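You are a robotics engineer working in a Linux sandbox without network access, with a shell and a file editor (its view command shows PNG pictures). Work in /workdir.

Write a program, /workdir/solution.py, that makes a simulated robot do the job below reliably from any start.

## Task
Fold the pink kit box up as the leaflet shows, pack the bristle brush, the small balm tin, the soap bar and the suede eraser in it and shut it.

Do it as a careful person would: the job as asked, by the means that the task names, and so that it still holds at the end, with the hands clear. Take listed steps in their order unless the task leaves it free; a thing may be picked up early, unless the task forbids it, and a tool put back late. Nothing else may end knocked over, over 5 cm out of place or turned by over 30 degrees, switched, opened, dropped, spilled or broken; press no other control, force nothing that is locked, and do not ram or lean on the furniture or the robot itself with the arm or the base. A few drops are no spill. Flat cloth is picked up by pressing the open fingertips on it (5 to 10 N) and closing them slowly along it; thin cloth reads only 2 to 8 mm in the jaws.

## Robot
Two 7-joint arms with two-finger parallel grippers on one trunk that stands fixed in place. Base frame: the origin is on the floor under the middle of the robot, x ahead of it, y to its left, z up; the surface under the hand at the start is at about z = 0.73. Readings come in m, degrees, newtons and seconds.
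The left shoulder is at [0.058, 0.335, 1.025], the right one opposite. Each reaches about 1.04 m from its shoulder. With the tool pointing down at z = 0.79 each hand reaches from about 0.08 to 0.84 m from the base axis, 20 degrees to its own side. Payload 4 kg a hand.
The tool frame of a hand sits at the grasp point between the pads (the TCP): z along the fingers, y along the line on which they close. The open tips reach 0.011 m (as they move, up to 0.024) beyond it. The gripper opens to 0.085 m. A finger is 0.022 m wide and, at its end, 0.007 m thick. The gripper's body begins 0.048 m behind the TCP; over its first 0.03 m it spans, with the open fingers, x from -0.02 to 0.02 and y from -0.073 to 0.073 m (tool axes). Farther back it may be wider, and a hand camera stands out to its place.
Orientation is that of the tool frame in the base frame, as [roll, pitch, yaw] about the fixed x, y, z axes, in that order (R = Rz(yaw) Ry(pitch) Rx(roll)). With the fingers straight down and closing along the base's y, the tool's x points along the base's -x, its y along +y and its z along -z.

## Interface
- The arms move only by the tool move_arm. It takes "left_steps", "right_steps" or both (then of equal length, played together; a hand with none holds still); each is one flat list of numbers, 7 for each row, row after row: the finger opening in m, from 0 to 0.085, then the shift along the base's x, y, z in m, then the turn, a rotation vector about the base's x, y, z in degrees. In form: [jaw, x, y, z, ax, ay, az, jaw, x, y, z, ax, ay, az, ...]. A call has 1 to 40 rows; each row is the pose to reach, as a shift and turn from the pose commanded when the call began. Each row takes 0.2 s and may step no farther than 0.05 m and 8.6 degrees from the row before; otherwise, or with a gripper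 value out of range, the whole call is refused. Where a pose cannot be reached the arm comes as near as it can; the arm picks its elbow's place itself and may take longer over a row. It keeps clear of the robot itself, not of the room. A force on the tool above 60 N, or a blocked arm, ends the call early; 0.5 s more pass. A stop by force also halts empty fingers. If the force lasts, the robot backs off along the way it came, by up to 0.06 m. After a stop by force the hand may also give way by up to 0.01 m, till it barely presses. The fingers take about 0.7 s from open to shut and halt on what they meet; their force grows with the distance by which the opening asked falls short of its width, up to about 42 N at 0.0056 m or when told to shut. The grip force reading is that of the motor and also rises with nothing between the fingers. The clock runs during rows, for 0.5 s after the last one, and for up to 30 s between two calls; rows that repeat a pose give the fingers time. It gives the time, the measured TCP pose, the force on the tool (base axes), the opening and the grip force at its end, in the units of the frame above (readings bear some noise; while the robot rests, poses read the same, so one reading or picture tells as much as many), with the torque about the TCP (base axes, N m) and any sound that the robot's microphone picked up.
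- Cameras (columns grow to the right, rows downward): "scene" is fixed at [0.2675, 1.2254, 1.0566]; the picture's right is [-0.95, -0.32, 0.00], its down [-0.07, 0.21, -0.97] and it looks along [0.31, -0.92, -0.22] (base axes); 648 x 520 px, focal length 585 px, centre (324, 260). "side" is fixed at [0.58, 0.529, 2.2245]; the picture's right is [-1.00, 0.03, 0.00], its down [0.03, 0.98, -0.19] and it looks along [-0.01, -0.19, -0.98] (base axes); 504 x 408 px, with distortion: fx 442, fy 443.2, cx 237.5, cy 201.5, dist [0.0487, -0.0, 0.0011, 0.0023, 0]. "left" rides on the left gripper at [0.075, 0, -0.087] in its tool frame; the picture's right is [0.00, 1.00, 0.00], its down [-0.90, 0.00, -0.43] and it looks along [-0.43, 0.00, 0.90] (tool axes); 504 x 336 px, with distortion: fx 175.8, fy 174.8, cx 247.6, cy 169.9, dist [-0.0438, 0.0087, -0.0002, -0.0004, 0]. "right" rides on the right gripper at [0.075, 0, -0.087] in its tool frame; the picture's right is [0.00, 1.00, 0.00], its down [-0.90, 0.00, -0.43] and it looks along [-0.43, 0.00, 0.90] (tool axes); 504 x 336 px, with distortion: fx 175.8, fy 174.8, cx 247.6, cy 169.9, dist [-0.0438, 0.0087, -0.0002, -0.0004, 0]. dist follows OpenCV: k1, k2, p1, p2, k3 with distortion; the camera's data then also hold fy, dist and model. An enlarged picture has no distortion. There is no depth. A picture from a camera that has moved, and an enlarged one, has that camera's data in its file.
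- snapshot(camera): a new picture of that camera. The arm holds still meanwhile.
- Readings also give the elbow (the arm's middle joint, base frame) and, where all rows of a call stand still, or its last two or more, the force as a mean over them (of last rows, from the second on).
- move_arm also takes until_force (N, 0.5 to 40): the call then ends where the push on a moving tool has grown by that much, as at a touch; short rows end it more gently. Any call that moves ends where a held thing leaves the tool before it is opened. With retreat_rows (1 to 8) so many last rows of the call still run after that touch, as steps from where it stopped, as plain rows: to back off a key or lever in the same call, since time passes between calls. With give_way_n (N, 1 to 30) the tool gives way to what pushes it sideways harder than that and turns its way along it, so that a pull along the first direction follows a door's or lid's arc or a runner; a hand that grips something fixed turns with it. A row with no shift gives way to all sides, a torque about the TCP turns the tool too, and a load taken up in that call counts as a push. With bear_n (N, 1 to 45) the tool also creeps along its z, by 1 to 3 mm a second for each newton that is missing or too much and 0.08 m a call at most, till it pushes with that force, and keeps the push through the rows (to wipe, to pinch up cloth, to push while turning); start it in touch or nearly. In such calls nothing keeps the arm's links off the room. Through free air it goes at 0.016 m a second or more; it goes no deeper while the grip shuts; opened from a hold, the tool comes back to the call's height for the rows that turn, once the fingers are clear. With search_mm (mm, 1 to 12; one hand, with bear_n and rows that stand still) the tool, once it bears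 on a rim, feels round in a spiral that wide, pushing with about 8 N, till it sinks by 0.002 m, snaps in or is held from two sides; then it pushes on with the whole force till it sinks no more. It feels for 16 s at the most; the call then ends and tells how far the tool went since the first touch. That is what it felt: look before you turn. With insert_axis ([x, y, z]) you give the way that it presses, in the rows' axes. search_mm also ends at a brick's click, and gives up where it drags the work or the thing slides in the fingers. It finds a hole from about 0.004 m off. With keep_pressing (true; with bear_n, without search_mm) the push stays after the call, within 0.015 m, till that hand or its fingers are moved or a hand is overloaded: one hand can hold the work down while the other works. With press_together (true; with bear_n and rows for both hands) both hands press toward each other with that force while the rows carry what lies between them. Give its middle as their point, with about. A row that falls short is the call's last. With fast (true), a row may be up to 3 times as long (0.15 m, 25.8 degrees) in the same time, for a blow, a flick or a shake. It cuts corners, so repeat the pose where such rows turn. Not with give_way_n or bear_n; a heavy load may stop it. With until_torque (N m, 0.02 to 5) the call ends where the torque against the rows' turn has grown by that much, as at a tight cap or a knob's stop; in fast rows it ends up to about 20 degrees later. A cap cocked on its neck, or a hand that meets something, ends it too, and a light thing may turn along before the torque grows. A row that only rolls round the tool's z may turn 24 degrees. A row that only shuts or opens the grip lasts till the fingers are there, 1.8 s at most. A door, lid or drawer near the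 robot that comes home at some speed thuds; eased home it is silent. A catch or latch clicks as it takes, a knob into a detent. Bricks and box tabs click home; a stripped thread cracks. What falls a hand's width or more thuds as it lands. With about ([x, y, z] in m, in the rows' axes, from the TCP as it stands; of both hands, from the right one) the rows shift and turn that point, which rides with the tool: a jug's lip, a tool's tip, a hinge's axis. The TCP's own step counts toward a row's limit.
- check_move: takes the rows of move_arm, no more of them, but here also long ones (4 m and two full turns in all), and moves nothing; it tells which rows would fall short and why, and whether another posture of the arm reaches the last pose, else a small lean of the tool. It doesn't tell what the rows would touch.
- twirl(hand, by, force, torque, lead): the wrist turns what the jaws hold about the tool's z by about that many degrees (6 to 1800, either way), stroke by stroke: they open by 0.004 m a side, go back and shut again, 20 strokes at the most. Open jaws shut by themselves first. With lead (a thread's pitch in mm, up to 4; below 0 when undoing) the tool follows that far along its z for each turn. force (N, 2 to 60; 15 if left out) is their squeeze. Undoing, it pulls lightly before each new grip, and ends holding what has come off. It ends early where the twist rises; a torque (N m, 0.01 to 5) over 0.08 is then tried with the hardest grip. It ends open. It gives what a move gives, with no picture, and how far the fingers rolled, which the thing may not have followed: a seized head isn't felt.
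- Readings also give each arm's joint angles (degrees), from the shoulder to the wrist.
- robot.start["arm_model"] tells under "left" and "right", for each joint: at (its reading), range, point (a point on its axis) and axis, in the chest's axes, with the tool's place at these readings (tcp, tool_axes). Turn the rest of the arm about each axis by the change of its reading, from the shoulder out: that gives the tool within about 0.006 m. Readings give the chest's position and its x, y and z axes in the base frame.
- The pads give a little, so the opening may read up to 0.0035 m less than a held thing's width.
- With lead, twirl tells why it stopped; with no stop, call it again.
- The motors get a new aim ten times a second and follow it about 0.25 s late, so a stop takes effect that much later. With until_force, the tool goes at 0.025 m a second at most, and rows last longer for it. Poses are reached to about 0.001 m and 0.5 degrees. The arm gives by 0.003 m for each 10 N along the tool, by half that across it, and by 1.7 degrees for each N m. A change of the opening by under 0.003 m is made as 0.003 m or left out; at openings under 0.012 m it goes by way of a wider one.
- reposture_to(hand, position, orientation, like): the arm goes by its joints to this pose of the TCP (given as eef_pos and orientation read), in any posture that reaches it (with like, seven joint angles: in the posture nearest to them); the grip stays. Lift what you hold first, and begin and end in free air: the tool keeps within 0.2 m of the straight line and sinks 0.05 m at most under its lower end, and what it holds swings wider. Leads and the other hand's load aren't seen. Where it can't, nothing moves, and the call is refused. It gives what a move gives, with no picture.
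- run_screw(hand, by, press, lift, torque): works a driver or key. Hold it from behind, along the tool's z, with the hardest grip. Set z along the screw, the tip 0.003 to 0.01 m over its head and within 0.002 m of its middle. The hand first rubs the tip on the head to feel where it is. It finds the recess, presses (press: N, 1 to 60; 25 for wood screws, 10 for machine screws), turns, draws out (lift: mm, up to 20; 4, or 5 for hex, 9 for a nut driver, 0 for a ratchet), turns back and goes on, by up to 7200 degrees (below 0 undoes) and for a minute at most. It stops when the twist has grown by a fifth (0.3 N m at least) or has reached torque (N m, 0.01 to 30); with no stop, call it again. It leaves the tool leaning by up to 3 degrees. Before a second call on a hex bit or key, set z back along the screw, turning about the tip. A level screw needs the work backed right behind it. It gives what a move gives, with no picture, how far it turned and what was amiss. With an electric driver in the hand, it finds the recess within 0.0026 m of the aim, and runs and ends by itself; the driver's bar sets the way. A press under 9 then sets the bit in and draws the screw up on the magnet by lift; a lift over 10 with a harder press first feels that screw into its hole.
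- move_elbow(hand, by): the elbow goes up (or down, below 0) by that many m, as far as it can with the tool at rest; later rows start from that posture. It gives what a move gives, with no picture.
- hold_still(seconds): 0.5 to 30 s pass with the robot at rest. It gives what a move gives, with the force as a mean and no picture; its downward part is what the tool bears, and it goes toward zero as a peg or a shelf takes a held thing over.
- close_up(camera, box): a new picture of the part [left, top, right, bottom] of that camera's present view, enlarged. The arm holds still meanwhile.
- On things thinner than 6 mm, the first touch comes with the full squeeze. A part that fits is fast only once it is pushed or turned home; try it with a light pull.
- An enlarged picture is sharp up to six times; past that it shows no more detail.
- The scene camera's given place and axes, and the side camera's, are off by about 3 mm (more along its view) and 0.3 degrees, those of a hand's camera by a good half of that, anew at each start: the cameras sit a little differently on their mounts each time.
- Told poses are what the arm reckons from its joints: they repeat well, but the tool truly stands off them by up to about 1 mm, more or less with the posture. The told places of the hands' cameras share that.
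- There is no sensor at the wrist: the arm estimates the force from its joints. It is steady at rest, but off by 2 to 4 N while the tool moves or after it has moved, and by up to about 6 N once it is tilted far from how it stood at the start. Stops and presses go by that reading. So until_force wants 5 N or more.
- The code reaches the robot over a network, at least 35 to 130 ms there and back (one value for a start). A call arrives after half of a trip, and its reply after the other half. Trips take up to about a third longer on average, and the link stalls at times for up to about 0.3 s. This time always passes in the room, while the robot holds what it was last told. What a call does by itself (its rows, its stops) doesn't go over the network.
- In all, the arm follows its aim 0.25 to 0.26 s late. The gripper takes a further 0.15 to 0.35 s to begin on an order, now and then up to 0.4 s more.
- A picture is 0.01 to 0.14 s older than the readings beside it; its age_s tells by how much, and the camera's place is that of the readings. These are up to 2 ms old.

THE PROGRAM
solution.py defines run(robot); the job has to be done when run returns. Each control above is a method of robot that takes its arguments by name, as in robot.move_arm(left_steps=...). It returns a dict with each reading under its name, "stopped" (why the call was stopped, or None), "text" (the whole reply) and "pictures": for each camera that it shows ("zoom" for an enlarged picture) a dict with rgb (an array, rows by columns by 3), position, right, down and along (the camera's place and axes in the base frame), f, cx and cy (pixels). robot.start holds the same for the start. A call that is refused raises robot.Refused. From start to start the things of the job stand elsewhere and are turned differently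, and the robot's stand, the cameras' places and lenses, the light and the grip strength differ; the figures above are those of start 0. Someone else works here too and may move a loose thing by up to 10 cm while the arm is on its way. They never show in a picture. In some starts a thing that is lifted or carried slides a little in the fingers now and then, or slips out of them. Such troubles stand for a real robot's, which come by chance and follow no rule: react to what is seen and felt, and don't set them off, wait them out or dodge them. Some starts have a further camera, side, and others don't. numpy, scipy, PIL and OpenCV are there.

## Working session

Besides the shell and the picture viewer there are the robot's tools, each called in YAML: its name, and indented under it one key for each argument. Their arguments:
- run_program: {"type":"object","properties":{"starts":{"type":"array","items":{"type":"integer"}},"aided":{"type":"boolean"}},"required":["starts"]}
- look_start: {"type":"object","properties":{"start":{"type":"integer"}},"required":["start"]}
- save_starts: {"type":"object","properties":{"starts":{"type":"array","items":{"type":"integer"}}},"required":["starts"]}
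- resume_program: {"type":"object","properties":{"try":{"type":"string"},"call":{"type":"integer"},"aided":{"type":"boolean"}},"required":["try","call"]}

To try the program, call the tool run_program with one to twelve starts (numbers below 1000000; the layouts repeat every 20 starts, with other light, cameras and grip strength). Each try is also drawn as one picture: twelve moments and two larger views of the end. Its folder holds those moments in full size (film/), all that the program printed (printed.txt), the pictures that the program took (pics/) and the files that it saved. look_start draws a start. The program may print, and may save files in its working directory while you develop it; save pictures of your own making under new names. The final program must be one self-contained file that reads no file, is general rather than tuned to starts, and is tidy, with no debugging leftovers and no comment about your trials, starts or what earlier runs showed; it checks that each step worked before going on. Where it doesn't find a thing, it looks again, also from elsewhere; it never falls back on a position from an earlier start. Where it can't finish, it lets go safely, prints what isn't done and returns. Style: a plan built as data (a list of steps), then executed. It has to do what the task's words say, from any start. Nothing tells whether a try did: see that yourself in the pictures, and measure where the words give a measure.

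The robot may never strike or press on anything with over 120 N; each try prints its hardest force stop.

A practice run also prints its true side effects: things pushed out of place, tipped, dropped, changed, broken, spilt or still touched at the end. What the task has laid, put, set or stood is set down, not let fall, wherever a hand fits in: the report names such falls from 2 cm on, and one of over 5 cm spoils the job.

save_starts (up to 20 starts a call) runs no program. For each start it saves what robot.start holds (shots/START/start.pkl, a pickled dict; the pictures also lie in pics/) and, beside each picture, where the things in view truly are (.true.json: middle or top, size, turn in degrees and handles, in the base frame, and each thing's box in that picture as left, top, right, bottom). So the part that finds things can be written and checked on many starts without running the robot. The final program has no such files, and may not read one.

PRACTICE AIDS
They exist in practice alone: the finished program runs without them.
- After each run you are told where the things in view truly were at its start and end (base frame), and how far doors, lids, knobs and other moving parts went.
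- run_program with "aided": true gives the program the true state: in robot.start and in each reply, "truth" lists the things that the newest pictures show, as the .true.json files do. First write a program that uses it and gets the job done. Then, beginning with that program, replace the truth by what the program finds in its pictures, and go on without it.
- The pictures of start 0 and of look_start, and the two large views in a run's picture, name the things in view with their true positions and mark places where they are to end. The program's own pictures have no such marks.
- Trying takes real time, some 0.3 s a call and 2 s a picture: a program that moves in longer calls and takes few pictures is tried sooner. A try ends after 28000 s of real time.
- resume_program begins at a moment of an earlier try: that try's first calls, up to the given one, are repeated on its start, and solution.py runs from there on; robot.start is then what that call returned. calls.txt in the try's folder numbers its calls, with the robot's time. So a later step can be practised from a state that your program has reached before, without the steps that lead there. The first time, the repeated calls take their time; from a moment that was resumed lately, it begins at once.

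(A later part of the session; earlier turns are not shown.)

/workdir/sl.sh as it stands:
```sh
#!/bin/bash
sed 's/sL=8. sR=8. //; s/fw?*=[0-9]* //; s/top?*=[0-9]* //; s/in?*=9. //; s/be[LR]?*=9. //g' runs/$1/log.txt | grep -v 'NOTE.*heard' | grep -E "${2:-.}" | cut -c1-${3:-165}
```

resume_program:
  try: "076_start126"
  call: 125
  aided: true

```text
start 126: the program ran to its end; ended at 647 s after 223 calls; force stops 0; side effects: none; picture: runs/080_start126/film.png
truly, at the start (base frame, m): pink kit box middle [0.485, 0.055, 0.731], turned -90.0 degrees; bristle brush middle [0.555, -0.26, 0.749], turned -90.0 degrees; pink kit box inside top [0.487, 0.055, 0.733], turned -90.0 degrees; small balm tin middle [0.48, -0.195, 0.748], turned -90.0 degrees; soap bar middle [0.475, -0.288, 0.748], turned -86.0 degrees; suede eraser middle [0.402, -0.23, 0.747], turned -95.0 degrees; pink kit box front wall middle [0.384, 0.055, 0.731], turned to -0.0 degrees (shut 90.0, open 0.0); pink kit box wall top middle [0.356, 0.055, 0.731], turned to -0.0 degrees (shut 90.0, open 0.0); pink kit box left side middle [0.485, 0.171, 0.731], turned to 0.0 degrees (shut 90.0, open 0.0); pink kit box right side middle [0.485, -0.061, 0.731], turned to 0.0 degrees (shut 90.0, open 0.0); pink kit box inner wall middle [0.329, 0.055, 0.731], turned to 0.0 degrees (shut 90.0, open 0.0); pink kit box back wall middle [0.587, 0.055, 0.731], turned to -0.0 degrees (shut 90.0, open 0.0); pink kit box left front ear middle [0.383, 0.171, 0.731], turned to -0.0 degrees (shut 90.0, open 0.0); pink kit box right front ear middle [0.383, -0.061, 0.731], turned to -0.0 degrees (shut 90.0, open 0.0); pink kit box left back ear middle [0.586, 0.171, 0.731], turned to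 0.0 degrees (shut 90.0, open 0.0); pink kit box right back ear middle [0.586, -0.061, 0.731], turned to 0.0 degrees (shut 90.0, open 0.0)
truly, at the end (base frame, m): pink kit box middle [0.434, 0.053, 0.731], turned -90.0 degrees; bristle brush middle [0.466, 0.087, 0.743], turned -91.0 degrees; pink kit box inside top [0.436, 0.053, 0.733], turned -90.0 degrees; small balm tin middle [0.41, 0.091, 0.742], turned -90.0 degrees; soap bar middle [0.412, 0.014, 0.742], turned -91.0 degrees; suede eraser middle [0.465, 0.007, 0.741], turned -91.0 degrees; pink kit box left lid wing middle [0.437, 0.14, 0.758], turned to 87.8 degrees (shut 90.0, open 0.0); pink kit box left back ear middle [0.508, 0.116, 0.756], turned to 89.6 degrees (shut 90.0, open 0.0); pink kit box right lid wing middle [0.436, -0.035, 0.758], turned to 87.8 degrees (shut 90.0, open 0.0); pink kit box right back ear middle [0.507, -0.012, 0.756], turned to 89.6 degrees (shut 90.0, open 0.0); pink kit box left side middle [0.435, 0.144, 0.756], turned to 89.5 degrees (shut 90.0, open 0.0); pink kit box lid middle [0.439, 0.053, 0.777], turned to 92.7 degrees (shut 90.0, open 0.0); pink kit box right side middle [0.434, -0.039, 0.756], turned to 89.5 degrees (shut 90.0, open 0.0); pink kit box back wall middle [0.511, 0.052, 0.756], turned to 89.9 degrees (shut 90.0, open 0.0); pink kit box wall top middle [0.361, 0.053, 0.781], turned to 85.5 degrees (shut 90.0, open 0.0); pink kit box left front ear middle [0.361, 0.116, 0.756], turned to 89.6 degrees (shut 90.0, open 0.0)
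truly, parts that move: pink kit box front wall turns from 90 (shut) to 0 (open) degrees: -0 at the start, -0.1 to 90.6 on the way, 89.4 at the end; pink kit box wall top turns from 90 (shut) to 0 (open) degrees: -0 at the start, -0 to 86.8 on the way, 85.5 at the end; pink kit box left side turns from 90 (shut) to 0 (open) degrees: 0 at the start, 0 to 136.7 on the way, 89.5 at the end; pink kit box right side turns from 90 (shut) to 0 (open) degrees: 0 at the start, 0 to 137.1 on the way, 89.5 at the end; pink kit box inner wall turns from 90 (shut) to 0 (open) degrees: 0 at the start, 0 to 137.5 on the way, 93.7 at the end; pink kit box back wall turns from 90 (shut) to 0 (open) degrees: -0 at the start, -2.3 to 90.6 on the way, 89.9 at the end; pink kit box left front ear turns from 90 (shut) to 0 (open) degrees: -0 at the start, -3.9 to 171.5 on the way, 89.6 at the end; pink kit box right front ear turns from 90 (shut) to 0 (open) degrees: -0 at the start, -4.5 to 171.8 on the way, 89.6 at the end
The box is folded, packed and shut.
```

```bash
cd /workdir && ./sl.sh 080_start126 | tail -n +3 | grep -vE 'seek|hover|approach|touch|grip|carry|down:|^(bristle|small|soap|suede)|== pack' 
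```

```text
[30] edge lag=15.5 shift=-5.0,1.7: flap=15 box 438,54,0 |l z12 e16,3,11 F27,-1,3 |r z4 e2,8,28 F-12,-3,42
[32] flip: flap=29 box 438,54,0 |l z23 e-0,0,-1 F0,-1,2
[34] astride: flap=29 box 438,54,0 |l z28 e-1,1,-1 F-1,-1,1
[39] lift: lid=28 flap=53 box 438,54,0 |l z129 e-1,1,0 F1,-3,2
[41] pinch w=0.0032: lid=28 flap=49 box 438,54,0 |l z127 e-1,1,-1 F-3,0,2 |r z4 e4,4,16 F-0,-1,28
[43] arc: lid=23 flap=42 box 438,54,0 |l z148 e-2,-0,-4 F-5,-0,-4 |r z4 e4,4,16 F0,-1,28
[45] arc: lid=19 flap=35 box 438,54,0 |l z166 e-2,-1,-5 F-6,-1,-6 |r z4 e4,4,16 F0,-1,28
[47] arc: bw=43 lid?=19 flap=28 box 438,54,0 |l z182 e-3,-1,-5 F-5,-3,-6 |r z4 e4,4,16 F0,-1,28
[49] arc: bw=60 lid?=19 flap=15 box 438,54,0 tilt 1 |l z206 e-2,-2,-5 F-2,-2,-11 |r z4 e4,4,17 F-1,-1,29
[51] arc: bw=72 lid?=19 flap=5 box 438,54,0 tilt 1 |l z217 e-0,-2,-4 F-2,-4,-11 |r z5 e5,4,18 F-1,-2,31
[53] arc: bw=84 lid?=19 flap=-6 box 438,54,0 tilt 1 |l z218 e1,-2,-3 F2,-5,-11 |r z5 e5,4,18 F-0,-1,32
[55] arc: bw=91 lid?=19 flap=-13 box 438,54,0 tilt 1 |l z214 e2,-2,-2 F5,-6,-11 |r z5 e5,4,18 F-0,-0,31
   REPOSTURE right [17.5, 25.1, -12.7, 82.7, -8.5, 65.5, -117.0] [ 0.4 -0.5 -0.3  0.1  0.2 -0.1]
[63] == raise_back  t=341 [438.   53.9  -0.6] m0.98 bw=32/32 lid=12/13 flap=11/11 err [-1.   0.3  0. ] J l64,108,28 r-8,119,23
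[66] laid: sL?=89 sR=89 bw=30 lid=7 flap=11 box 451,54,-1 tilt 32 |l z12 e-0,1,-1 F0,1,3
[75] edge lag=22.8 shift=-1.4,-0.1: bw=30 lid=7 flap=11 box 456,54,-1 tilt 37 |l z4 e11,5,28 F-2,10,43 |r z-0 e-1,-23,1 F-8,-27,9
[77] flip: bw=30 lid=7 wR=13 flap=11 box 456,53,0 tilt 37 |r z19 e-2,2,1 F1,0,1
[79] over: bw=30 lid=7 wR=94 flap=11 box 456,53,0 tilt 37 |r z33 e-1,-3,-0 F-0,-3,-0
[85] == fold_wing right t=373 [438.5  53.5  -0.6] m0.98 bw=30/30 lid=8/8 wR=46/46 err [-0.5 -0.2  0.1] J l52,84,49 r56,117,9
[88] laid: bw=29 lid=7 wR=46 flap=11 box 450,54,-1 tilt 30 |r z13 e-0,0,0 F1,-0,2
[97] edge lag=25.9 shift=-0.5,0.1: bw=30 lid=7 wR=46 flap=11 box 456,53,-1 tilt 37 |l z0 e0,26,1 F-5,26,9 |r z4 e11,-1,31 F-1,-8,38
[99] flip: bw=30 lid=7 wL=13 wR=46 flap=11 box 456,53,-1 tilt 37 |l z17 e-1,1,-0 F1,-2,2
[101] over: bw=30 lid=7 wL=93 wR=46 flap=11 box 456,53,-1 tilt 37 |l z33 e-1,4,-1 F-0,4,2
[107] == fold_wing left t=405 [438.6  53.5  -0.6] m0.98 bw=28/29 lid=9/8 wL=46/46 err [-0.4 -0.1 -0. ] J l56,89,29 r40,114,16
[110] laid: bw=28 lid=8 wL=46 wR=46 flap=11 box 448,53,0 tilt 27 |r z14 e0,1,0 F-1,-1,2
[118] over: bw=30 lid=7 wL=46 wR=46 flap=172 box 456,53,0 tilt 37 |l z7 e-1,0,6 F-3,1,10
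[124] == fold_flap  t=437 [438.4  53.4  -0.5] m0.98 bw=28/28 lid=8/8 flap=92/91 err [-0.9  0.1 -0.2] J l64,84,29 r18,115,14
[180] guide: bw=28 lid?=8 wL?=46 wR?=46 flap?=91 box 437,53,-1 |r z52 e-0,1,6 F-1,-2,13 J l21,-26,63,-85 r-25,68,39,56
[182] up: bw?=28 lid=41 wL=46 wR=46 flap=91 box 437,53,-1 |l z145 e-0,0,0 F-1,-2,1 |r z52 e-0,1,6 F-1,-2,13
[186] straddle (41, 0): bw?=90 lid=39 wL=81 wR=79 flap=91 box 433,53,0 |l z122 e0,2,-0 F-0,8,2 |r z122 e1,-3,-0 F0,-5,2
   STOP 187 row 1 (left hand): the held thing left the tool; the commanded pose is now the measured on
[188] straddle (41, 0.006): bw?=90 lid=40 wL=90 wR=92 flap=91 box 434,52,0 |l z122 e1,3,-0 F0,10,2 |r z122 e2,-3,-1 F1,-9,1
[189] straddle (48, 0.006): bw?=90 lid=56 wL=90 wR=93 flap=91 box 434,52,0 |l z107 e1,3,0 F-1,11,4 |r z107 e1,-3,0 F0,-9,3
[190] straddle (54, 0.006): beL=89 beR=89 bw?=90 lid=66 wL=91 wR=93 flap=91 box 434,52,0 |l z95 e1,3,1 F0,12,3 |r z95 e1,-3,0 F1,-9,4
[191] straddle (54, -0.015): beL=89 beR=89 bw?=90 lid=66 wL=87 wR=87 flap=91 box 434,53,0 |l z94 e-0,-2,-0 F2,2,0 |r z94 e1,1,-0 F0,0,2
[192] straddle (54, -0.015, 0.04): beL=89 beR=89 bw?=90 lid=66 wL=87 wR=87 flap=91 box 434,53,0 |l z134 e-0,-1,-0 F1,2,1 |r z135 e-0,1,1 F1,-1,1
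   REPOSTURE right [33.0, 23.7, 10.3, 84.3, -18.9, 67.0, -108.1] [-0.6 -0.2 -0.4 -0.  -0.3  0.3]
[197] == lower_lid  t=592 [433.3  52.7  -0.4] m0.97 bw=83/84 lid=64/66 wL=80/87 wR=76/87 err [-1.   0.1 -0.1] J l28,93,37 r-57,170,133
[202] guide: beL?=89 beR?=89 bw?=84 lid=65 wL=87 wR=87 flap=91 box 434,53,0 |r z52 e2,2,8 F3,-1,16 J l1,-18,60,-93 r-25,71,39,53
[204] lid 64: beL?=89 beR?=89 bw?=84 lid=67 wL=87 wR=87 flap=92 box 434,53,0 |l z95 e0,-1,2 F1,-1,6 |r z52 e2,2,8 F2,-1,15
[205] lid 69: beL?=89 beR?=89 bw?=84 lid=70 wL=87 wR=87 flap=105 box 434,53,0 |l z88 e0,-1,2 F1,-2,6 |r z52 e2,2,8 F1,-1,16
[206] lid 74: beL?=89 beR?=89 bw=89 lid=75 wL=87 wR=87 flap=110 box 434,53,0 |l z79 e-0,-1,1 F-1,-2,6 |r z52 e2,2,8 F1,-1,16
[207] lid 79: beL?=89 beR?=89 bw=89 lid=79 wL=87 wR=87 flap=115 box 434,53,0 |l z72 e0,-1,2 F-0,-1,7 |r z52 e2,2,8 F1,-1,16
[212] lid 95: beL?=89 beR?=89 bw=90 lid=93 wL=88 wR=88 flap=91 box 434,53,0 |l z48 e-1,-1,5 F-5,-0,13
[216] == shut_lid  t=633 [433.2  52.9  -0.3] m0.96 bw=88/90 lid=96/93 flap=91/91 err [-1.2  0.3 -0. ] J l40,94,18 r23,108,71
[217] before home: bw?=90 lid=93 wL=88 wR=88 flap=91 box 434,53,0 |l z64 e-1,-1,-1 F-0,-1,1
[219] home: bw?=90 lid=93 wL=88 wR=88 flap=91 box 434,53,0 |l z51 e3,-3,15 F-1,2,35
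[223] == press_home  t=647 [434.   52.6  -0.3] m0.97 fw=87/89 bw=89/90 lid=96/93 flap=91/91 err [-0.4  0.  -0. ] J l33,94,17 r59,113,16
   PRINT The box is folded, packed and shut.
```

```bash
cd /workdir; wc -l src/*.py; cat mk.py; cat src/a_rig.py
```

```text
  174 src/a_rig.py
  296 src/ab_sight.py
  684 src/b_job.py
  280 src/b_job_045.py
  267 src/b_job_old.py
   82 src/dev.py
 1783 total
#!/usr/bin/env python3
"""mk.py final | mk.py LAST [run dirs with kept.pkl] [extra.py]"""
import sys,re,pickle,base64,py_compile
src=''.join(open('src/'+f).read() for f in ('a_rig.py','ab_sight.py','b_job.py'))
if sys.argv[1]=='final':
    src=''.join(l for l in src.splitlines(True) if not l.rstrip().endswith('#dev'))
    src=src.replace('          job.find_blank()','        job.find_blank()')
else:
    K={}
    for d in sys.argv[2:]:
        if not d.endswith('.py'): K.update(pickle.load(open(d+'/kept.pkl','rb')))
    src+=open('src/dev.py').read()+f"LAST={sys.argv[1]}\nSTATES={base64.b64encode(pickle.dumps(K))!r}\n"
    for d in sys.argv[2:]:
        if d.endswith('.py'): src+=open(d).read()
open('solution.py','w').write(src); py_compile.compile('solution.py',doraise=True)
"""Fold the pink kit box, pack the four goods in it and shut it.

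The hands' cameras find the box by matching a model of its folded outline, and the goods by their colour and size.
PLAN lists the steps, each with what has to be seen afterwards; a step is done again till that is so.
"""
import re
from collections import namedtuple

import cv2
import numpy as np
from scipy.signal import fftconvolve
from scipy.spatial.distance import cdist
from scipy.spatial.transform import Rotation as Rot

HANDS = ("left", "right")
SIGN = {"left": 1, "right": -1}
OTHER = {"left": "right", "right": "left"}
DOWN = np.diag([1.0, -1.0, -1.0])
SHOULDER, ARM, WRIST = (0.058, 0.335, 1.025), 0.722, 0.31


class Failed(Exception):
    """A step could not be carried out."""


def vec(*values):
    return np.array(values, float)


def sin(degrees):
    return np.sin(np.radians(degrees))


def cos(degrees):
    return np.cos(np.radians(degrees))


def turn(axis, degrees):
    return Rot.from_rotvec(np.asarray(axis, float) * degrees, degrees=True).as_matrix()


def tool_axes(heading, lean):
    """Tool pointing down, its camera toward `heading`, its body leaning by (toward x, toward y) degrees."""
    return turn((-lean[1], lean[0], 0), 1) @ turn((0, 0, 1), heading) @ DOWN


def tip_reach(jaw):
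    """How far the fingertips reach beyond the TCP at this opening."""
    return np.sqrt(0.0575 ** 2 - (jaw / 2 - 0.0055) ** 2) - 0.033


def pose(point, heading, lean=(0, 0), jaw=0.0, spot=(0, 0, 0)):
    """The pose [x, y, z, heading, lean x, lean y, jaw] that brings a spot of the fingertips to a point."""
    tcp = point - tool_axes(heading, lean) @ (np.asarray(spot, float) + (0, 0, tip_reach(jaw)))
    return np.r_[tcp, heading, lean, jaw]


def within_reach(hand, q):
    """The pose, leaned about the fingertips toward the shoulder as far as the arm needs to get there."""
    shoulder = vec(*SHOULDER) * (1, SIGN[hand], 1)
    tip = q[:3] + tool_axes(q[3], q[4:6])[:, 2] * tip_reach(q[6])
    for _ in range(3):
        way = shoulder - q[:3] + WRIST * tool_axes(q[3], q[4:6])[:, 2]
        lack = np.linalg.norm(way) - ARM
        if lack > 0:
            q = pose(tip, q[3], q[4:6] + np.degrees(lack / WRIST) * way[:2] / np.linalg.norm(way[:2]), q[6])
    return q


class Arms:
    """Moves the hands through absolute poses and keeps track of what was last commanded."""

    def __init__(self, robot):
        self.robot, self.state = robot, robot.start
        self.aim, self.posture, self.clicks = {}, {}, 0
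        for hand in HANDS:
            wound = self.joints(hand)[6] * np.sign(self.state["arm_model"][hand]["axis"][6][2])
            self.aim[hand] = self.measured(hand, wound)

    def call(self, name, **arguments):
        reply = getattr(self.robot, name)(**arguments)
        if "left_eef_pos" in reply:
            self.state = reply
        self.clicks += sum(line.count("click") for line in reply["text"].splitlines() if "heard:" in line)
        return reply

    def measured(self, hand, near=None):
        near = self.aim[hand][3] if near is None else near
        axes = Rot.from_euler("xyz", self.state[hand + "_orientation"], degrees=True).as_matrix()
        up = -axes[:, 2]
        lean = up[:2] / max(np.hypot(*up[:2]), 1e-9) * np.degrees(np.arctan2(np.hypot(*up[:2]), up[2]))
        ahead = turn((lean[1], -lean[0], 0), 1) @ axes[:, 0]
        heading = near + (np.degrees(np.arctan2(ahead[1], ahead[0])) - near + 180) % 360 - 180
        return np.r_[self.state[hand + "_eef_pos"], heading, lean, np.clip(self.width(hand), 0, 0.085)]

    def joints(self, hand):
        return list(self.state[hand + "_joint angles"])

    def take_bearings(self):
        """With the hands in free air: note the posture, and go on from where a hand is if it has given way."""
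        for hand in HANDS:
            self.posture[hand] = self.joints(hand)
            if np.linalg.norm((self.measured(hand) - self.aim[hand])[:3]) > 0.002:
                log('   RESYNC', hand, (self.measured(hand) - self.aim[hand])[:3] * 1000)  #dev
                self.aim[hand] = np.r_[self.measured(hand)[:6], self.aim[hand][6]]

    def flipped(self, hand):
        """Whether the wrist is bent the other way than in the noted posture; it then can't turn as far."""
        return hand in self.posture and self.joints(hand)[5] * self.posture[hand][5] < 0

    def reposture(self, hand, q):
        """Go to a pose by the joints, into the noted posture."""
        q = within_reach(hand, q)
        orientation = Rot.from_matrix(tool_axes(q[3], q[4:6])).as_euler("xyz", degrees=True)
        self.call("reposture_to", hand=hand, position=q[:3].tolist(), orientation=orientation.tolist(),
                  like=self.posture[hand])
        log('   REPOSTURE', hand, self.joints(hand), (self.measured(hand, q[3]) - q)[:6] * (1000, 1000, 1000, 1, 1, 1))  #dev
        self.aim[hand] = np.r_[self.measured(hand, q[3])[:6], self.aim[hand][6]]

    def width(self, hand):
        return self.state[hand + "_gripper_width"]

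    def holds(self, hand):
        """Whether something keeps the fingers from closing as far as they were told."""
        return self.width(hand) > self.aim[hand][6] + 0.0015 and self.state[hand + "_grip_force"] > 6

    def force(self, hand):
        return np.array(self.state[hand + "_contact_force"])

    def rows(self, paths, step):
        """Poses, row by row, that lead through {hand: [pose, ...]} in steps of at most `step` m."""
        rows, last = [], self.aim
        for k in range(max(map(len, paths.values()))):
            goal = {hand: within_reach(hand, path[min(k, len(path) - 1)]) for hand, path in paths.items()}
            gaps = [goal[hand] - last[hand] for hand in paths]
            count = max(max(np.linalg.norm(d[:3]) / step, (abs(d[3]) + np.hypot(*d[4:6])) / 8.2) for d in gaps)
            shares = np.linspace(0, 1, max(1, int(np.ceil(count - 1e-6))) + 1)[1:]
            rows += [{hand: last[hand] + share * gap for hand, gap in zip(paths, gaps)} for share in shares]
            last = goal
        return rows

    def move(self, paths, step=0.04, carrying=False, **options):
        """Run {hand: [pose, ...]}. Returns why it ended early, or None.

        Card that slips off the fingers also stops the robot; unless a thing is carried, the move then goes on.
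        """
        rows, slips = self.rows(paths, step), 0
        while rows:
            part, rows = rows[:40], rows[40:]
            steps = {hand + "_steps": self.steps(hand, [row[hand] for row in part]) for hand in part[0]}
            reply = self.call("move_arm", **steps, **options)
            stopped = reply["stopped"] or ("out of reach" if "out of reach" in reply["text"] else None)
            before = dict(self.aim)
            self.aim.update(part[-1])
            if not stopped:
                continue
            for hand in HANDS if reply["stopped"] else part[0]:
                self.aim[hand] = np.r_[self.measured(hand)[:6], self.aim[hand][6]]
            slips += 1
            if carrying or slips > 8 or "left the tool" not in stopped:
                return stopped
            row = re.search(r"row (\d+)", stopped)
            left = part[min(int(row.group(1)), len(part)) - 1 if row else -1:] + rows
            rows = self.rows({hand: [row.get(hand, before[hand]) for row in left] for hand in HANDS}, step)
        return None

    def steps(self, hand, poses):
        start = self.aim[hand]
        back = tool_axes(start[3], start[4:6]).T
        numbers = []
        for q in poses:
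            spin = Rot.from_matrix(tool_axes(q[3], q[4:6]) @ back).as_rotvec(degrees=True)
            numbers += [float(np.clip(q[6], 0, 0.085)), *(q[:3] - start[:3]).tolist(), *spin.tolist()]
        return numbers
```

```bash
cd /workdir; sed -n 1,420p src/b_job.py
```

```text
# ---------------------------------------------------------------- the work

SQUEEZE = 0.005
# Where the goods are looked for: the hand's x, y and heading, and the middle and half size of the area, by the box
LOOKOUTS = ((0.03, -0.25, -90), (-0.02, -0.04, -90), (0.03, -0.35, -90), (0.02, -0.29, -30), (-0.06, -0.2, -120),
            (0, -0.1, -20), (0, 0.12, -90), (0, 0.28, -90))
NEARBY = (0.03, -0.1), (0.22, 0.42)


def raised(q, by):
    return q + vec(0, 0, by, 0, 0, 0, 0)


def at_height(q, z):
    return np.r_[q[:2], TABLE + z, q[3:]]


def opened(q, jaw):
    return np.r_[q[:6], jaw]


def toward(degrees):
    return vec(cos(degrees), sin(degrees))


def metres(*points):
    return np.array(points) / 1000


def along(yaw):
    """The heading along a line that suits the wrists."""
    return (yaw + 135) % 180 - 135


def lies(name, seen):
    """Whether a good is seen flat or on its side, not on end."""
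    return seen.fault < FLAT or seen.length > 0.85 * GOODS[name].size[0]


class Job:
    """The robot at the box. Points are in the box's axes: x toward the lid, y to the left, z up from the table."""

    def __init__(self, robot):
        self.arms, self.sight = Arms(robot), Sight()
        self.box, self.table, self.views = None, {}, []
        self.attempt, self.load = 0, None

    # ---- moving

    def move(self, paths, **options):
        """Run {hand: [pose, ...]}. Tells whether a touch that was asked for ended it."""
        stopped = self.arms.move(paths, carrying=bool(self.load), **options)
        if stopped and ("until_force" not in options or "left the tool" in stopped):
            raise Failed(stopped)
        return bool(stopped)

    def go(self, hand, path, **options):
        return self.move({hand: path}, **options)

    def travel(self, goals, height=0.12):
        """Up, across and down to {hand: pose}."""
        over = lambda q: at_height(q, max(height, q[2] - TABLE))
        self.move({hand: [over(self.arms.aim[hand]), over(goal), goal] for hand, goal in goals.items()
                   if not np.allclose(self.arms.aim[hand], goal, atol=1e-4)})

    def press(self, hand, q, force, sideways=(0, 0), done=lambda: False):
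        """Press down at q till the hand bears with about that force and pushes sideways as asked, or till done()."""
        free, goal = self.arms.force(hand), raised(q, -force / 3000)
        for _ in range(4):
            self.go(hand, [goal], step=0.008)
            miss = -vec(*sideways, -force) - (self.arms.force(hand) - free)
            if force == 47: show(self, 'pressing', hand)  #dev
            if done() or abs(miss[2]) < min(0.12 * force, 4) and np.linalg.norm(miss[:2]) < 4:
                break
            goal = goal - np.r_[np.clip(miss / (1600, 1600, 2300), -0.009, 0.009), 0, 0, 0, 0]
            goal[2] = max(goal[2], q[2] - 0.033)

    def holder(self, x, y, heading, lean):
        """The pose of shut fingers that hold the flat card down."""
        return self.box.pose((x, y, CARD + 0.011 * sin(np.hypot(*lean))), heading, lean)

    def side_holder(self, hand, x, y):
        """The pose in which the other hand holds the card, leaning away from this hand's side."""
        s = SIGN[hand]
        return self.holder(x, -y * s, -90 * s, (0, -25 * s))

    def let_go(self, hand, by=0.01):
        q = np.r_[self.arms.measured(hand)[:3], self.arms.aim[hand][3:]]
        self.go(hand, [q, raised(q, by)], step=0.015)

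    def back_off(self):
        """Set down what is carried, let go of the card and lift both hands."""
        arms, load, self.load = self.arms, self.load, None
        for hand in HANDS:
            q = opened(arms.measured(hand), arms.aim[hand][6])
            if arms.holds(hand):
                if hand == load:
                    arms.move({hand: [at_height(q, 0.02)]}, step=0.005, until_force=6)
                    q = arms.aim[hand]
                q = opened(q, min(0.085, arms.width(hand) + (0.012 if hand == load else 0.05)))
            arms.move({hand: [q, q, q, at_height(q, max(0.2, q[2] - TABLE))]}, step=0.02)

    # ---- looking

    def view(self, hand, table=None):
        fingers = OPEN_FINGERS if self.arms.aim[hand][6] > 0.04 else SHUT_FINGERS
        return View(hand, self.arms.call("snapshot", camera=hand)["pictures"][hand], table, fingers)

    def view_from_sides(self, box):
        goals = {hand: box.pose((0.05, 0.09 * s, 0.212), 90 * s, (0, 15 * s)) for hand, s in SIGN.items()}
        flipped = {hand: at_height(self.arms.aim[hand], 0.28) for hand in HANDS if self.arms.flipped(hand)}
        if flipped:
            self.travel({hand: raised(goal + vec(0, 0.12 * SIGN[hand], 0, 0, 0, 0, 0), 0.05)
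                         for hand, goal in goals.items()} | flipped)
            for hand in flipped:
                self.arms.reposture(hand, raised(goals[hand], 0.05))
        self.travel(goals, 0.235)
        self.arms.take_bearings()
        self.views = [self.view(hand) for hand in HANDS]
        self.table = {view.hand: view.table for view in self.views}
        return self.views

    def find_blank(self):
        """Find the flat blank, then calibrate both cameras on it, with each hand turned two ways."""
        for place in ((0.48, 0.15, 0), (0.48, -0.12, 0), (0.38, 0.25, 0), (0.58, 0, 0)):
            box = self.sight.search(self.view_from_sides(Box(place)), Box(place))
            if self.sight.matches(self.views, box):
                break
        else:
            raise Failed("the flat box is nowhere to be seen")
        if abs(box.place[2]) > 25:
            raise Failed("the box lies turned too far for the arms to fold it")
        self.travel({hand: box.pose((0.03, 0.085 * s, 0.2), 0) for hand, s in SIGN.items()})
        views = [self.view(hand) for hand in HANDS]
        self.box = self.sight.calibrate(views + self.view_from_sides(box), box)

    def look(self, expected):
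        """Bring the box's place and the folds that were worked on up to date."""
        for _ in range(3):
            views = self.view_from_sides(self.box)
            box = self.sight.track(views, self.box, expected)
            if not self.sight.matches(views, box):
                box = self.sight.track(views, self.sight.search(views, self.box), expected)
            if self.sight.matches(views, box):
                shift, self.box = np.linalg.norm(box.place[:2] - self.box.place[:2]), box
                if shift < 0.03:
                    return
        raise Failed("the box can't be made out")

    # ---- folding

    def lift_edge(self, hand, rest, hinge, out, length, heading, hold, angle, lean=(0, 0)):
        """Prise a flat panel off the table: push its edge toward the crease and drag it up by friction.

        The panel reaches `length` from `hinge` in the direction `out`, and the other hand holds the card at `hold`.
        One that rests at an angle already is left as it is.
        Returns the fingertip's pose by distance from the crease and height, and how far the arm gave.
        """
        box, arms, force = self.box, self.arms, 28
        ahead, shift = box.axes[:2, :2] @ toward(out), vec(0, 0)

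        def tip(r, z):
            return box.pose((*(hinge + (r + shift[0]) * toward(out)), z + shift[1]), heading,
                            1.5 * toward(out) + lean, spot=(-0.011 * cos(heading - out), 0, 0))

        outside = length + 0.008
        self.travel({hand: tip(outside, 0.02), OTHER[hand]: raised(hold, 0.008)})
        self.press(OTHER[hand], hold, 42, 9 * ahead)
        self.go(hand, [tip(outside, 0.005), tip(outside, -0.002), tip(outside, -0.002)])
        shift[1] = arms.measured(hand)[2] - within_reach(hand, tip(outside, 0))[2]
        if shift[1] > 0.005:
            raise Failed("the finger did not get down to the table")
        if rest > 6:
            return tip, 0.016
        r = length - force / 2100
        self.go(hand, [tip(outside, -0.001), tip(r, -0.001)], step=0.005)
        for _ in range(3):
            push = arms.force(hand)[:2] @ ahead
            if push > force - 2:
                break
            r -= min(0.009, (force - push) / 1400)
            self.go(hand, [tip(r, -0.001)], step=0.005)
        lag = (arms.measured(hand) - arms.aim[hand])[:2] @ ahead
        show(self, f'edge lag={lag*1000:.1f} shift={(r + lag - length)*1000:.1f},{shift[1]*1000:.1f}', 'both')  #dev
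        if abs(r + lag - length) < 0.008:
            shift[0] = r + lag - length
        self.go(hand, [tip((length - lag) * cos(a), (length - 0.008) * sin(a)) for a in np.linspace(0, angle, 7)[1:]])
        self.go(hand, [tip(outside, (length - 0.012) * sin(angle))], step=0.012)
        show(self, 'flip', hand)  #dev
        return tip, lag

    def flip(self, hand, name, hinge, out, length, hold, depth):
        """Raise a flat panel and crease it to `depth` degrees, since card springs back by almost half."""
        tip, lag = self.lift_edge(hand, self.box.angle[name], hinge, out, length, out, hold, 38)
        outside, r = length + 0.008, length - 0.0085
        self.go(hand, [tip(outside, 0.005), tip(outside, 0), tip(outside, 0), tip(length, 0), tip(length - lag / 2, 0)])
        up = [tip((length - lag * share) * cos(a), r * sin(a))
              for a, share in ((12, 0.5), (24, 0.4), (36, 0.25), (50, 0.1), (65, 0))]
        over = [tip(r * cos(a) + CARD / 2 * sin(a), r * sin(a) + CARD / 2 * (1 - cos(a)))
                for a in [*np.arange(80, depth - 4, 14), depth, depth]]
        self.go(hand, up + over)
        show(self, 'over', hand)  #dev
        self.go(hand, over[-3::-1] + [tip(0.035, 0.04)])

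    def raise_side(self, hand):
        s = SIGN[hand]
        self.flip(hand, hand + " side", vec(0, s * HALF_Y), 90 * s, WALL, self.side_holder(hand, 0, 0.03), 141)
        self.let_go(OTHER[hand])

    def fold_ears(self, hand):
        """Sweep each ear round its crease on the leaning side wall, then nudge that wall up again."""
        s, box, hold = SIGN[hand], self.box, self.side_holder(hand, 0, 0.03)

        def tip(end, a, r=0.045):
            wall = HALF_Y + np.interp(a, (0, 60, 120), (0.0073, 0.0052, 0.0073))
            return box.pose((end * (0.0735 + r * cos(a) + 0.011 * sin(a)), s * (wall - r * sin(a) + 0.014 * cos(a)),
                             0.027 + 0.012 * max(0, sin(a))), 90 * s)

        self.travel({OTHER[hand]: raised(hold, 0.008), hand: box.pose((-0.115, s * 0.14, 0.08), 90 * s)})
        self.press(OTHER[hand], hold, 18)
        for end, ear in ((-1, "front ear"), (1, "back ear")):
            if box.angle[f"{hand} {ear}"] > 82:
                continue
            self.travel({hand: tip(end, -35)}, 0.09)
            sweep = [tip(end, a) for a in np.linspace(-15, 183, 12)]
            self.go(hand, sweep + sweep[-1:])
            show(self, 'ear', hand)  #dev
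            self.go(hand, sweep[-2:3:-1] + [tip(end, 45)])
            show(self, 'back', hand)  #dev
            self.go(hand, [tip(end, a) for a in (60, 80, 100, 110, 100, 90, 80, 70, 55)] + [raised(tip(end, 55), 0.05)])
            show(self, 'rest')  #dev
        beside = lambda y: box.pose((0, s * y, 0.028), 90 * s, spot=(-0.011, 0, 0))
        self.travel({hand: beside(0.14)}, 0.09)
        self.go(hand, [beside(0.0935), beside(0.0935), beside(0.125)], step=0.015)
        self.let_go(OTHER[hand])

    def lift_front(self):
        """Prise up the front's far edge and push the whole front up against the ears once, to crease it."""
        hold, rest = self.holder(0.015, -0.01, 0, (12, 18)), self.box.angle["front wall"] + self.box.angle["inner wall"]
        tip, _ = self.lift_edge("right", rest, vec(-0.1285, -0.01), 180, 0.051, 0, hold, 48, (0, -12))
        for points, step in (([(-190, 5), (-190, 0), (-190, 0), (-176, 0), (-172, 10), (-162, 28), (-145, 48)], 0.015),
                             ([(-122, 65), (-101, 76), (-84, 80), (-67, 80)], 0.015),
                             ([(-100, 84), (-160, 100)], 0.025)):
            self.go("right", [tip(-0.1285 - x, z) for x, z in metres(*points)], step=step)
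            show(self, 'front', 'right')  #dev
        self.let_go("left")

    def stand_sides(self):
        """Set the right side upright; the open left hand then keeps both up by pressing on the back ears."""
        box = self.box
        around = lambda y, z, jaw: box.pose((-0.035, y, z), 180, jaw=jaw)
        on_ears = lambda y, z: box.pose((0.075, y, z), 0, jaw=0.085)
        self.travel({"right": around(-0.104, 0.07, 0.05), "left": on_ears(0.014, 0.075)}, 0.13)
        self.go("right", [around(*q) for q in metres((-104, 8, 50), (-98, 7, 28), (-93.5, 6, 14), (-91.5, 5, 6))],
                step=0.02)
        self.go("left", [on_ears(*q) for q in metres((14, 58), (7, 50), (0, 44), (0, 28))], step=0.008)
        show(self, 'ears', 'left')  #dev
        self.go("right", [around(-HALF_Y, z, 0.025) for z in (0.006, 0.07)] + [box.pose((-0.08, -0.13, 0.13), 180)])
        show(self, 'off', 'left')  #dev
        if self.arms.measured("left")[2] < on_ears(0, 0.03)[2]:
            raise Failed("the left fingers slipped off the back ears")

    def astride(self, *spans, times=1, tilt=0):
        """The right hand's poses at the front wall, each given by its near and far fingertip's x and height in mm."""
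        return [self.box.pose((near, -0.035, z + 0.0035), 90, (-tilt, -18), far - near, (0, (near - far) / 2, 0))
                for near, far, z in metres(*spans) for _ in range(times)]

    def bend_front(self):
        """Get the right fingers astride the upright front wall, with the inner wall bent down under the far one."""
        def pushing(angles, shift=(0, 0)):
            x, z = (48.5, 7, 36) @ toward(180 - np.cumsum(angles)).T + (-79.5, 1.5) + shift
            return x - 48, x, z

        rest = vec(*[self.box.angle[name] for name in ("front wall", "wall top", "inner wall")])
        if rest[1] + rest[2] < 50:
            upright = vec(90, rest[1] + 7, rest[2] + 8)
            bends = [*np.linspace(rest, upright, 5), *np.linspace(upright, (90, 15, 96), 6)[1:]]
            path = self.astride(pushing(rest, (-28, -10)), *map(pushing, bends))
        else:  # the inner wall is creased already and would land on the ears: the near finger goes first
            path = (self.astride((-122, -37, 26), (-100, -15, 33), (-77, 8, 40), tilt=25)
                    + self.astride((-77, -35, 44), times=4, tilt=25))
        self.travel({"right": path[0]}, 0.13)
        self.go("right", path[1:], step=0.012)
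        show(self, 'below', 'both')  #dev
        self.go("right", self.astride((-76, -41, 42), times=3), step=0.012)
        show(self, 'upright', 'both')  #dev

    def lock_front(self):
        """Roll the front wall over the ears, squeeze it flat and press its tabs into their slots."""
        box, arms = self.box, self.arms
        on_top = lambda z: box.pose((-0.076, 0.052, z), 0, (0, 18))
        work = lambda *spans, times: self.go("right", self.astride(*spans, times=times), step=0.012)
        self.stand_sides()
        self.bend_front()
        work((-76, -41, 36), (-77, -47, 29), (-77, -55, 23), (-78, -62, 20), (-78, -65, 19), (-78, -65, 19), times=2)
        show(self, f'roll w={arms.width("right")*1000:.1f}', 'both')  #dev
        self.let_go("left", 0.04)
        work((-75, -72, 20), times=4)
        show(self, f'squeeze w={arms.width("right")*1000:.1f}', 'right')  #dev
        if not 0.005 < arms.width("right") < 0.022:
            raise Failed("the front wall did not fold flat round the ears")
        self.go("left", [box.pose((0.03, 0.07, 0.1), 0, (0, 15)), on_top(0.084), on_top(0.064)])
        arms.clicks = 0
        locked = lambda: arms.clicks >= 2
        for _ in range(3):
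            work((-78, -69, 20), times=3)
            self.press("left", on_top(0.056), 47, done=locked)
            for span in ((-78, -69, 13), (-81, -63, 13)):
                if not locked():
                    self.go("right", self.astride(span, times=3), step=0.004)
                    show(self, 'drag', 'both')  #dev
            if locked():
                break
            self.let_go("left", 0.008)
            work((-75, -72, 20), times=4)
        self.go("right", self.astride((-86, -61, 22), (-105, -30, 30), times=3) + self.astride((-105, -30, 90))
                + [box.pose((-0.075, -0.16, 0.12), 90, (0, -18))])
        self.let_go("left")
        if locked():
            self.press_home()

    def press_home(self):
        """Press straight down on the rolled front wall, to seat its tabs."""
        home = self.box.pose((-0.075, 0, 0.053), 0)
        self.travel({"left": raised(home, 0.012), "right": self.box.pose((0, -0.2, 0.2), -90)}, 0.065)
        show(self, 'before home', 'left')  #dev
        self.press("left", home, 36)
        show(self, 'home', 'left')  #dev
        self.let_go("left")

    def draw_near(self):
        """Slide the tray toward the robot, so that both hands reach the lid's far end."""
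        box, way = self.box, self.box.place[0] - 0.44
        if way > 0.008:
            hook = lambda x, z: box.pose((x, 0, z), 0, jaw=0.085, spot=(-0.011, 0, 0))
            self.travel({"left": hook(-0.05, 0.022), "right": box.pose((-0.1, -0.22, 0.2), -90)})
            self.go("left", [hook(-0.068 - way, 0.022)], step=0.012)
            self.go("left", [hook(-0.055 - way, 0.022), hook(-0.055 - way, 0.08)])
            self.box = Box((*box.point(-way, 0, 0)[:2], box.place[2]), box.angle)

    def tuck_back_ears(self):
        """Push both back ears well in, so that the lid's wings will pass them."""
        for hand, s in SIGN.items():
            hold = self.side_holder(hand, 0.2, 0.035)
            sweep = [self.box.pose((0.0735 + 0.044 * cos(a) + 0.011 * sin(a),
                                    s * (HALF_Y - 0.044 * sin(a) + 0.0125 * cos(a)), 0.028), 90 * s)
                     for a in np.linspace(50, 178, 9)]
            self.travel({hand: sweep[0], OTHER[hand]: raised(hold, 0.008)}, 0.1)
            self.press(OTHER[hand], hold, 30)
            self.go(hand, sweep + sweep[-1:])
            self.go(hand, sweep[-2:1:-1] + [raised(sweep[1], 0.05)])
            self.let_go(OTHER[hand])

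    def behind_lid(self, wall, lid=0, reach=0.124):
        """The pose of the shut left hand that holds the back wall and the lid at these angles."""
        if lid == 0:
            x = HALF_X + np.interp(wall, (20, 50), (0.191, 0.194)) * cos(wall) + CARD / 2 * sin(wall)
            z = 0.194 * sin(wall) - 0.02
        else:
            x, z = HALF_X - reach * sin(lid) + CARD / 2 * cos(lid), 0.05 + reach * cos(lid) + CARD / 2 * sin(lid)
        return self.box.pose((x, 0, z), 0, spot=(-0.011, 0, 0))

    def raise_back(self):
        """Lift the lid by its far edge, pinch that edge and swing the taut card up, to crease the back wall."""
        box, hold = self.box, self.holder(-0.01, -0.01, -90, (-10, -25))
        far = lambda x, z, jaw: box.pose((x, 0, z), 90, jaw=jaw, spot=(0, jaw / 2, 0))
        edge = lambda *angles: (WALL, LID, FLAP) @ toward(np.cumsum(angles)).T + (HALF_X, CARD / 2)
        rest = [box.angle[name] for name in ("back wall", "lid", "flap")]
        if edge(*rest)[1] < 0.018:
            self.lift_edge("left", 0, vec(0.27, 0), 0, FLAP, 0, self.holder(0.16, -0.01, -90, (-10, -25)), 52)
            self.let_go("right")
            rest = (0, 0, 26)
        x, z = edge(*rest)
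        bite = min(z - 0.004, 0.022)
        held = lambda angles, jaw: far(*(edge(*angles) - (CARD / 2, bite)), jaw)
        self.travel({"right": raised(hold, 0.008), "left": far(x + 0.011, z + 0.01, 0.05)}, z + 0.06)
        show(self, 'astride', 'left')  #dev
        self.press("right", hold, 30)
        bends = np.linspace(rest, (10, 30, 50), 7)
        self.go("left", [far(x + 0.011, z - bite, 0.05)] + [held(angles, 0.05) for angles in bends], step=0.015)
        self.arms.call("snapshot", camera="scene"); show(self, 'lift', 'left')  #dev
        self.go("left", [held(bends[-1], jaw) for jaw in (0.04, 0.03, 0.02, 0.01, 0, 0, 0)])
        self.arms.call("snapshot", camera="scene"); show(self, f'pinch w={self.arms.width("left")}', 'both')  #dev
        if not self.arms.holds("left"):
            raise Failed("the lid's edge is not in the fingers")
        arc = [raised(held((wall, lid, 90 - wall - lid), 0), 0.002)
               for wall, lid in ((25, 20), (40, 10), (55, 0), (70, 0), (82, 0), (90, 6), (90, 16))]
        for q in arc:  #dev
            self.go("left", [q], step=0.025); self.arms.call("snapshot", camera="scene"); show(self, 'arc', 'both')  #dev
        self.go("left", arc[::-1], step=0.025)
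        self.go("left", [held((30, 10, 20), 0.05)] * 3 + [far(0.275, 0.2, 0.05)])
        self.let_go("right")

    def tip_back(self, hand, hold):
        """Press the lid onto the table, along the arc of the spot where it is to be held: it backs the next fold."""
        box = self.box
        r = box.local(*hold[:2])[0] - HALF_X
        arc = [hold + np.r_[box.axes @ (r * cos(a) - r, 0, r * sin(a) + 0.008), 0, 0, 0, 0]
               for a in np.linspace(box.angle["back wall"] + 8, 0, 6)]
        self.travel({hand: arc[0]}, 0.17)
        self.go(hand, arc[1:], step=0.015)
        self.arms.call("snapshot", camera="scene"); show(self, 'laid', hand)  #dev
        return arc[::-1]

    def fold_wing(self, hand):
        hold = self.side_holder(hand, 0.2, 0.035)
        way_up = self.tip_back(OTHER[hand], hold)
        self.flip(hand, hand + " wing", vec(0.21, SIGN[hand] * 0.087), 90 * SIGN[hand], 0.041, hold, 98)
        self.go(hand, [at_height(self.arms.aim[hand], 0.2)])
        self.go(OTHER[hand], way_up, step=0.02)

    def fold_flap(self):
        hold = self.holder(0.17, -0.01, -90, (-10, -25))
        way_up = self.tip_back("right", hold)
        self.flip("left", "flap", vec(0.27, 0), 0, FLAP, hold, 186)
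        self.go("left", [at_height(self.arms.aim["left"], 0.2)])
        self.go("right", way_up, step=0.02)
```

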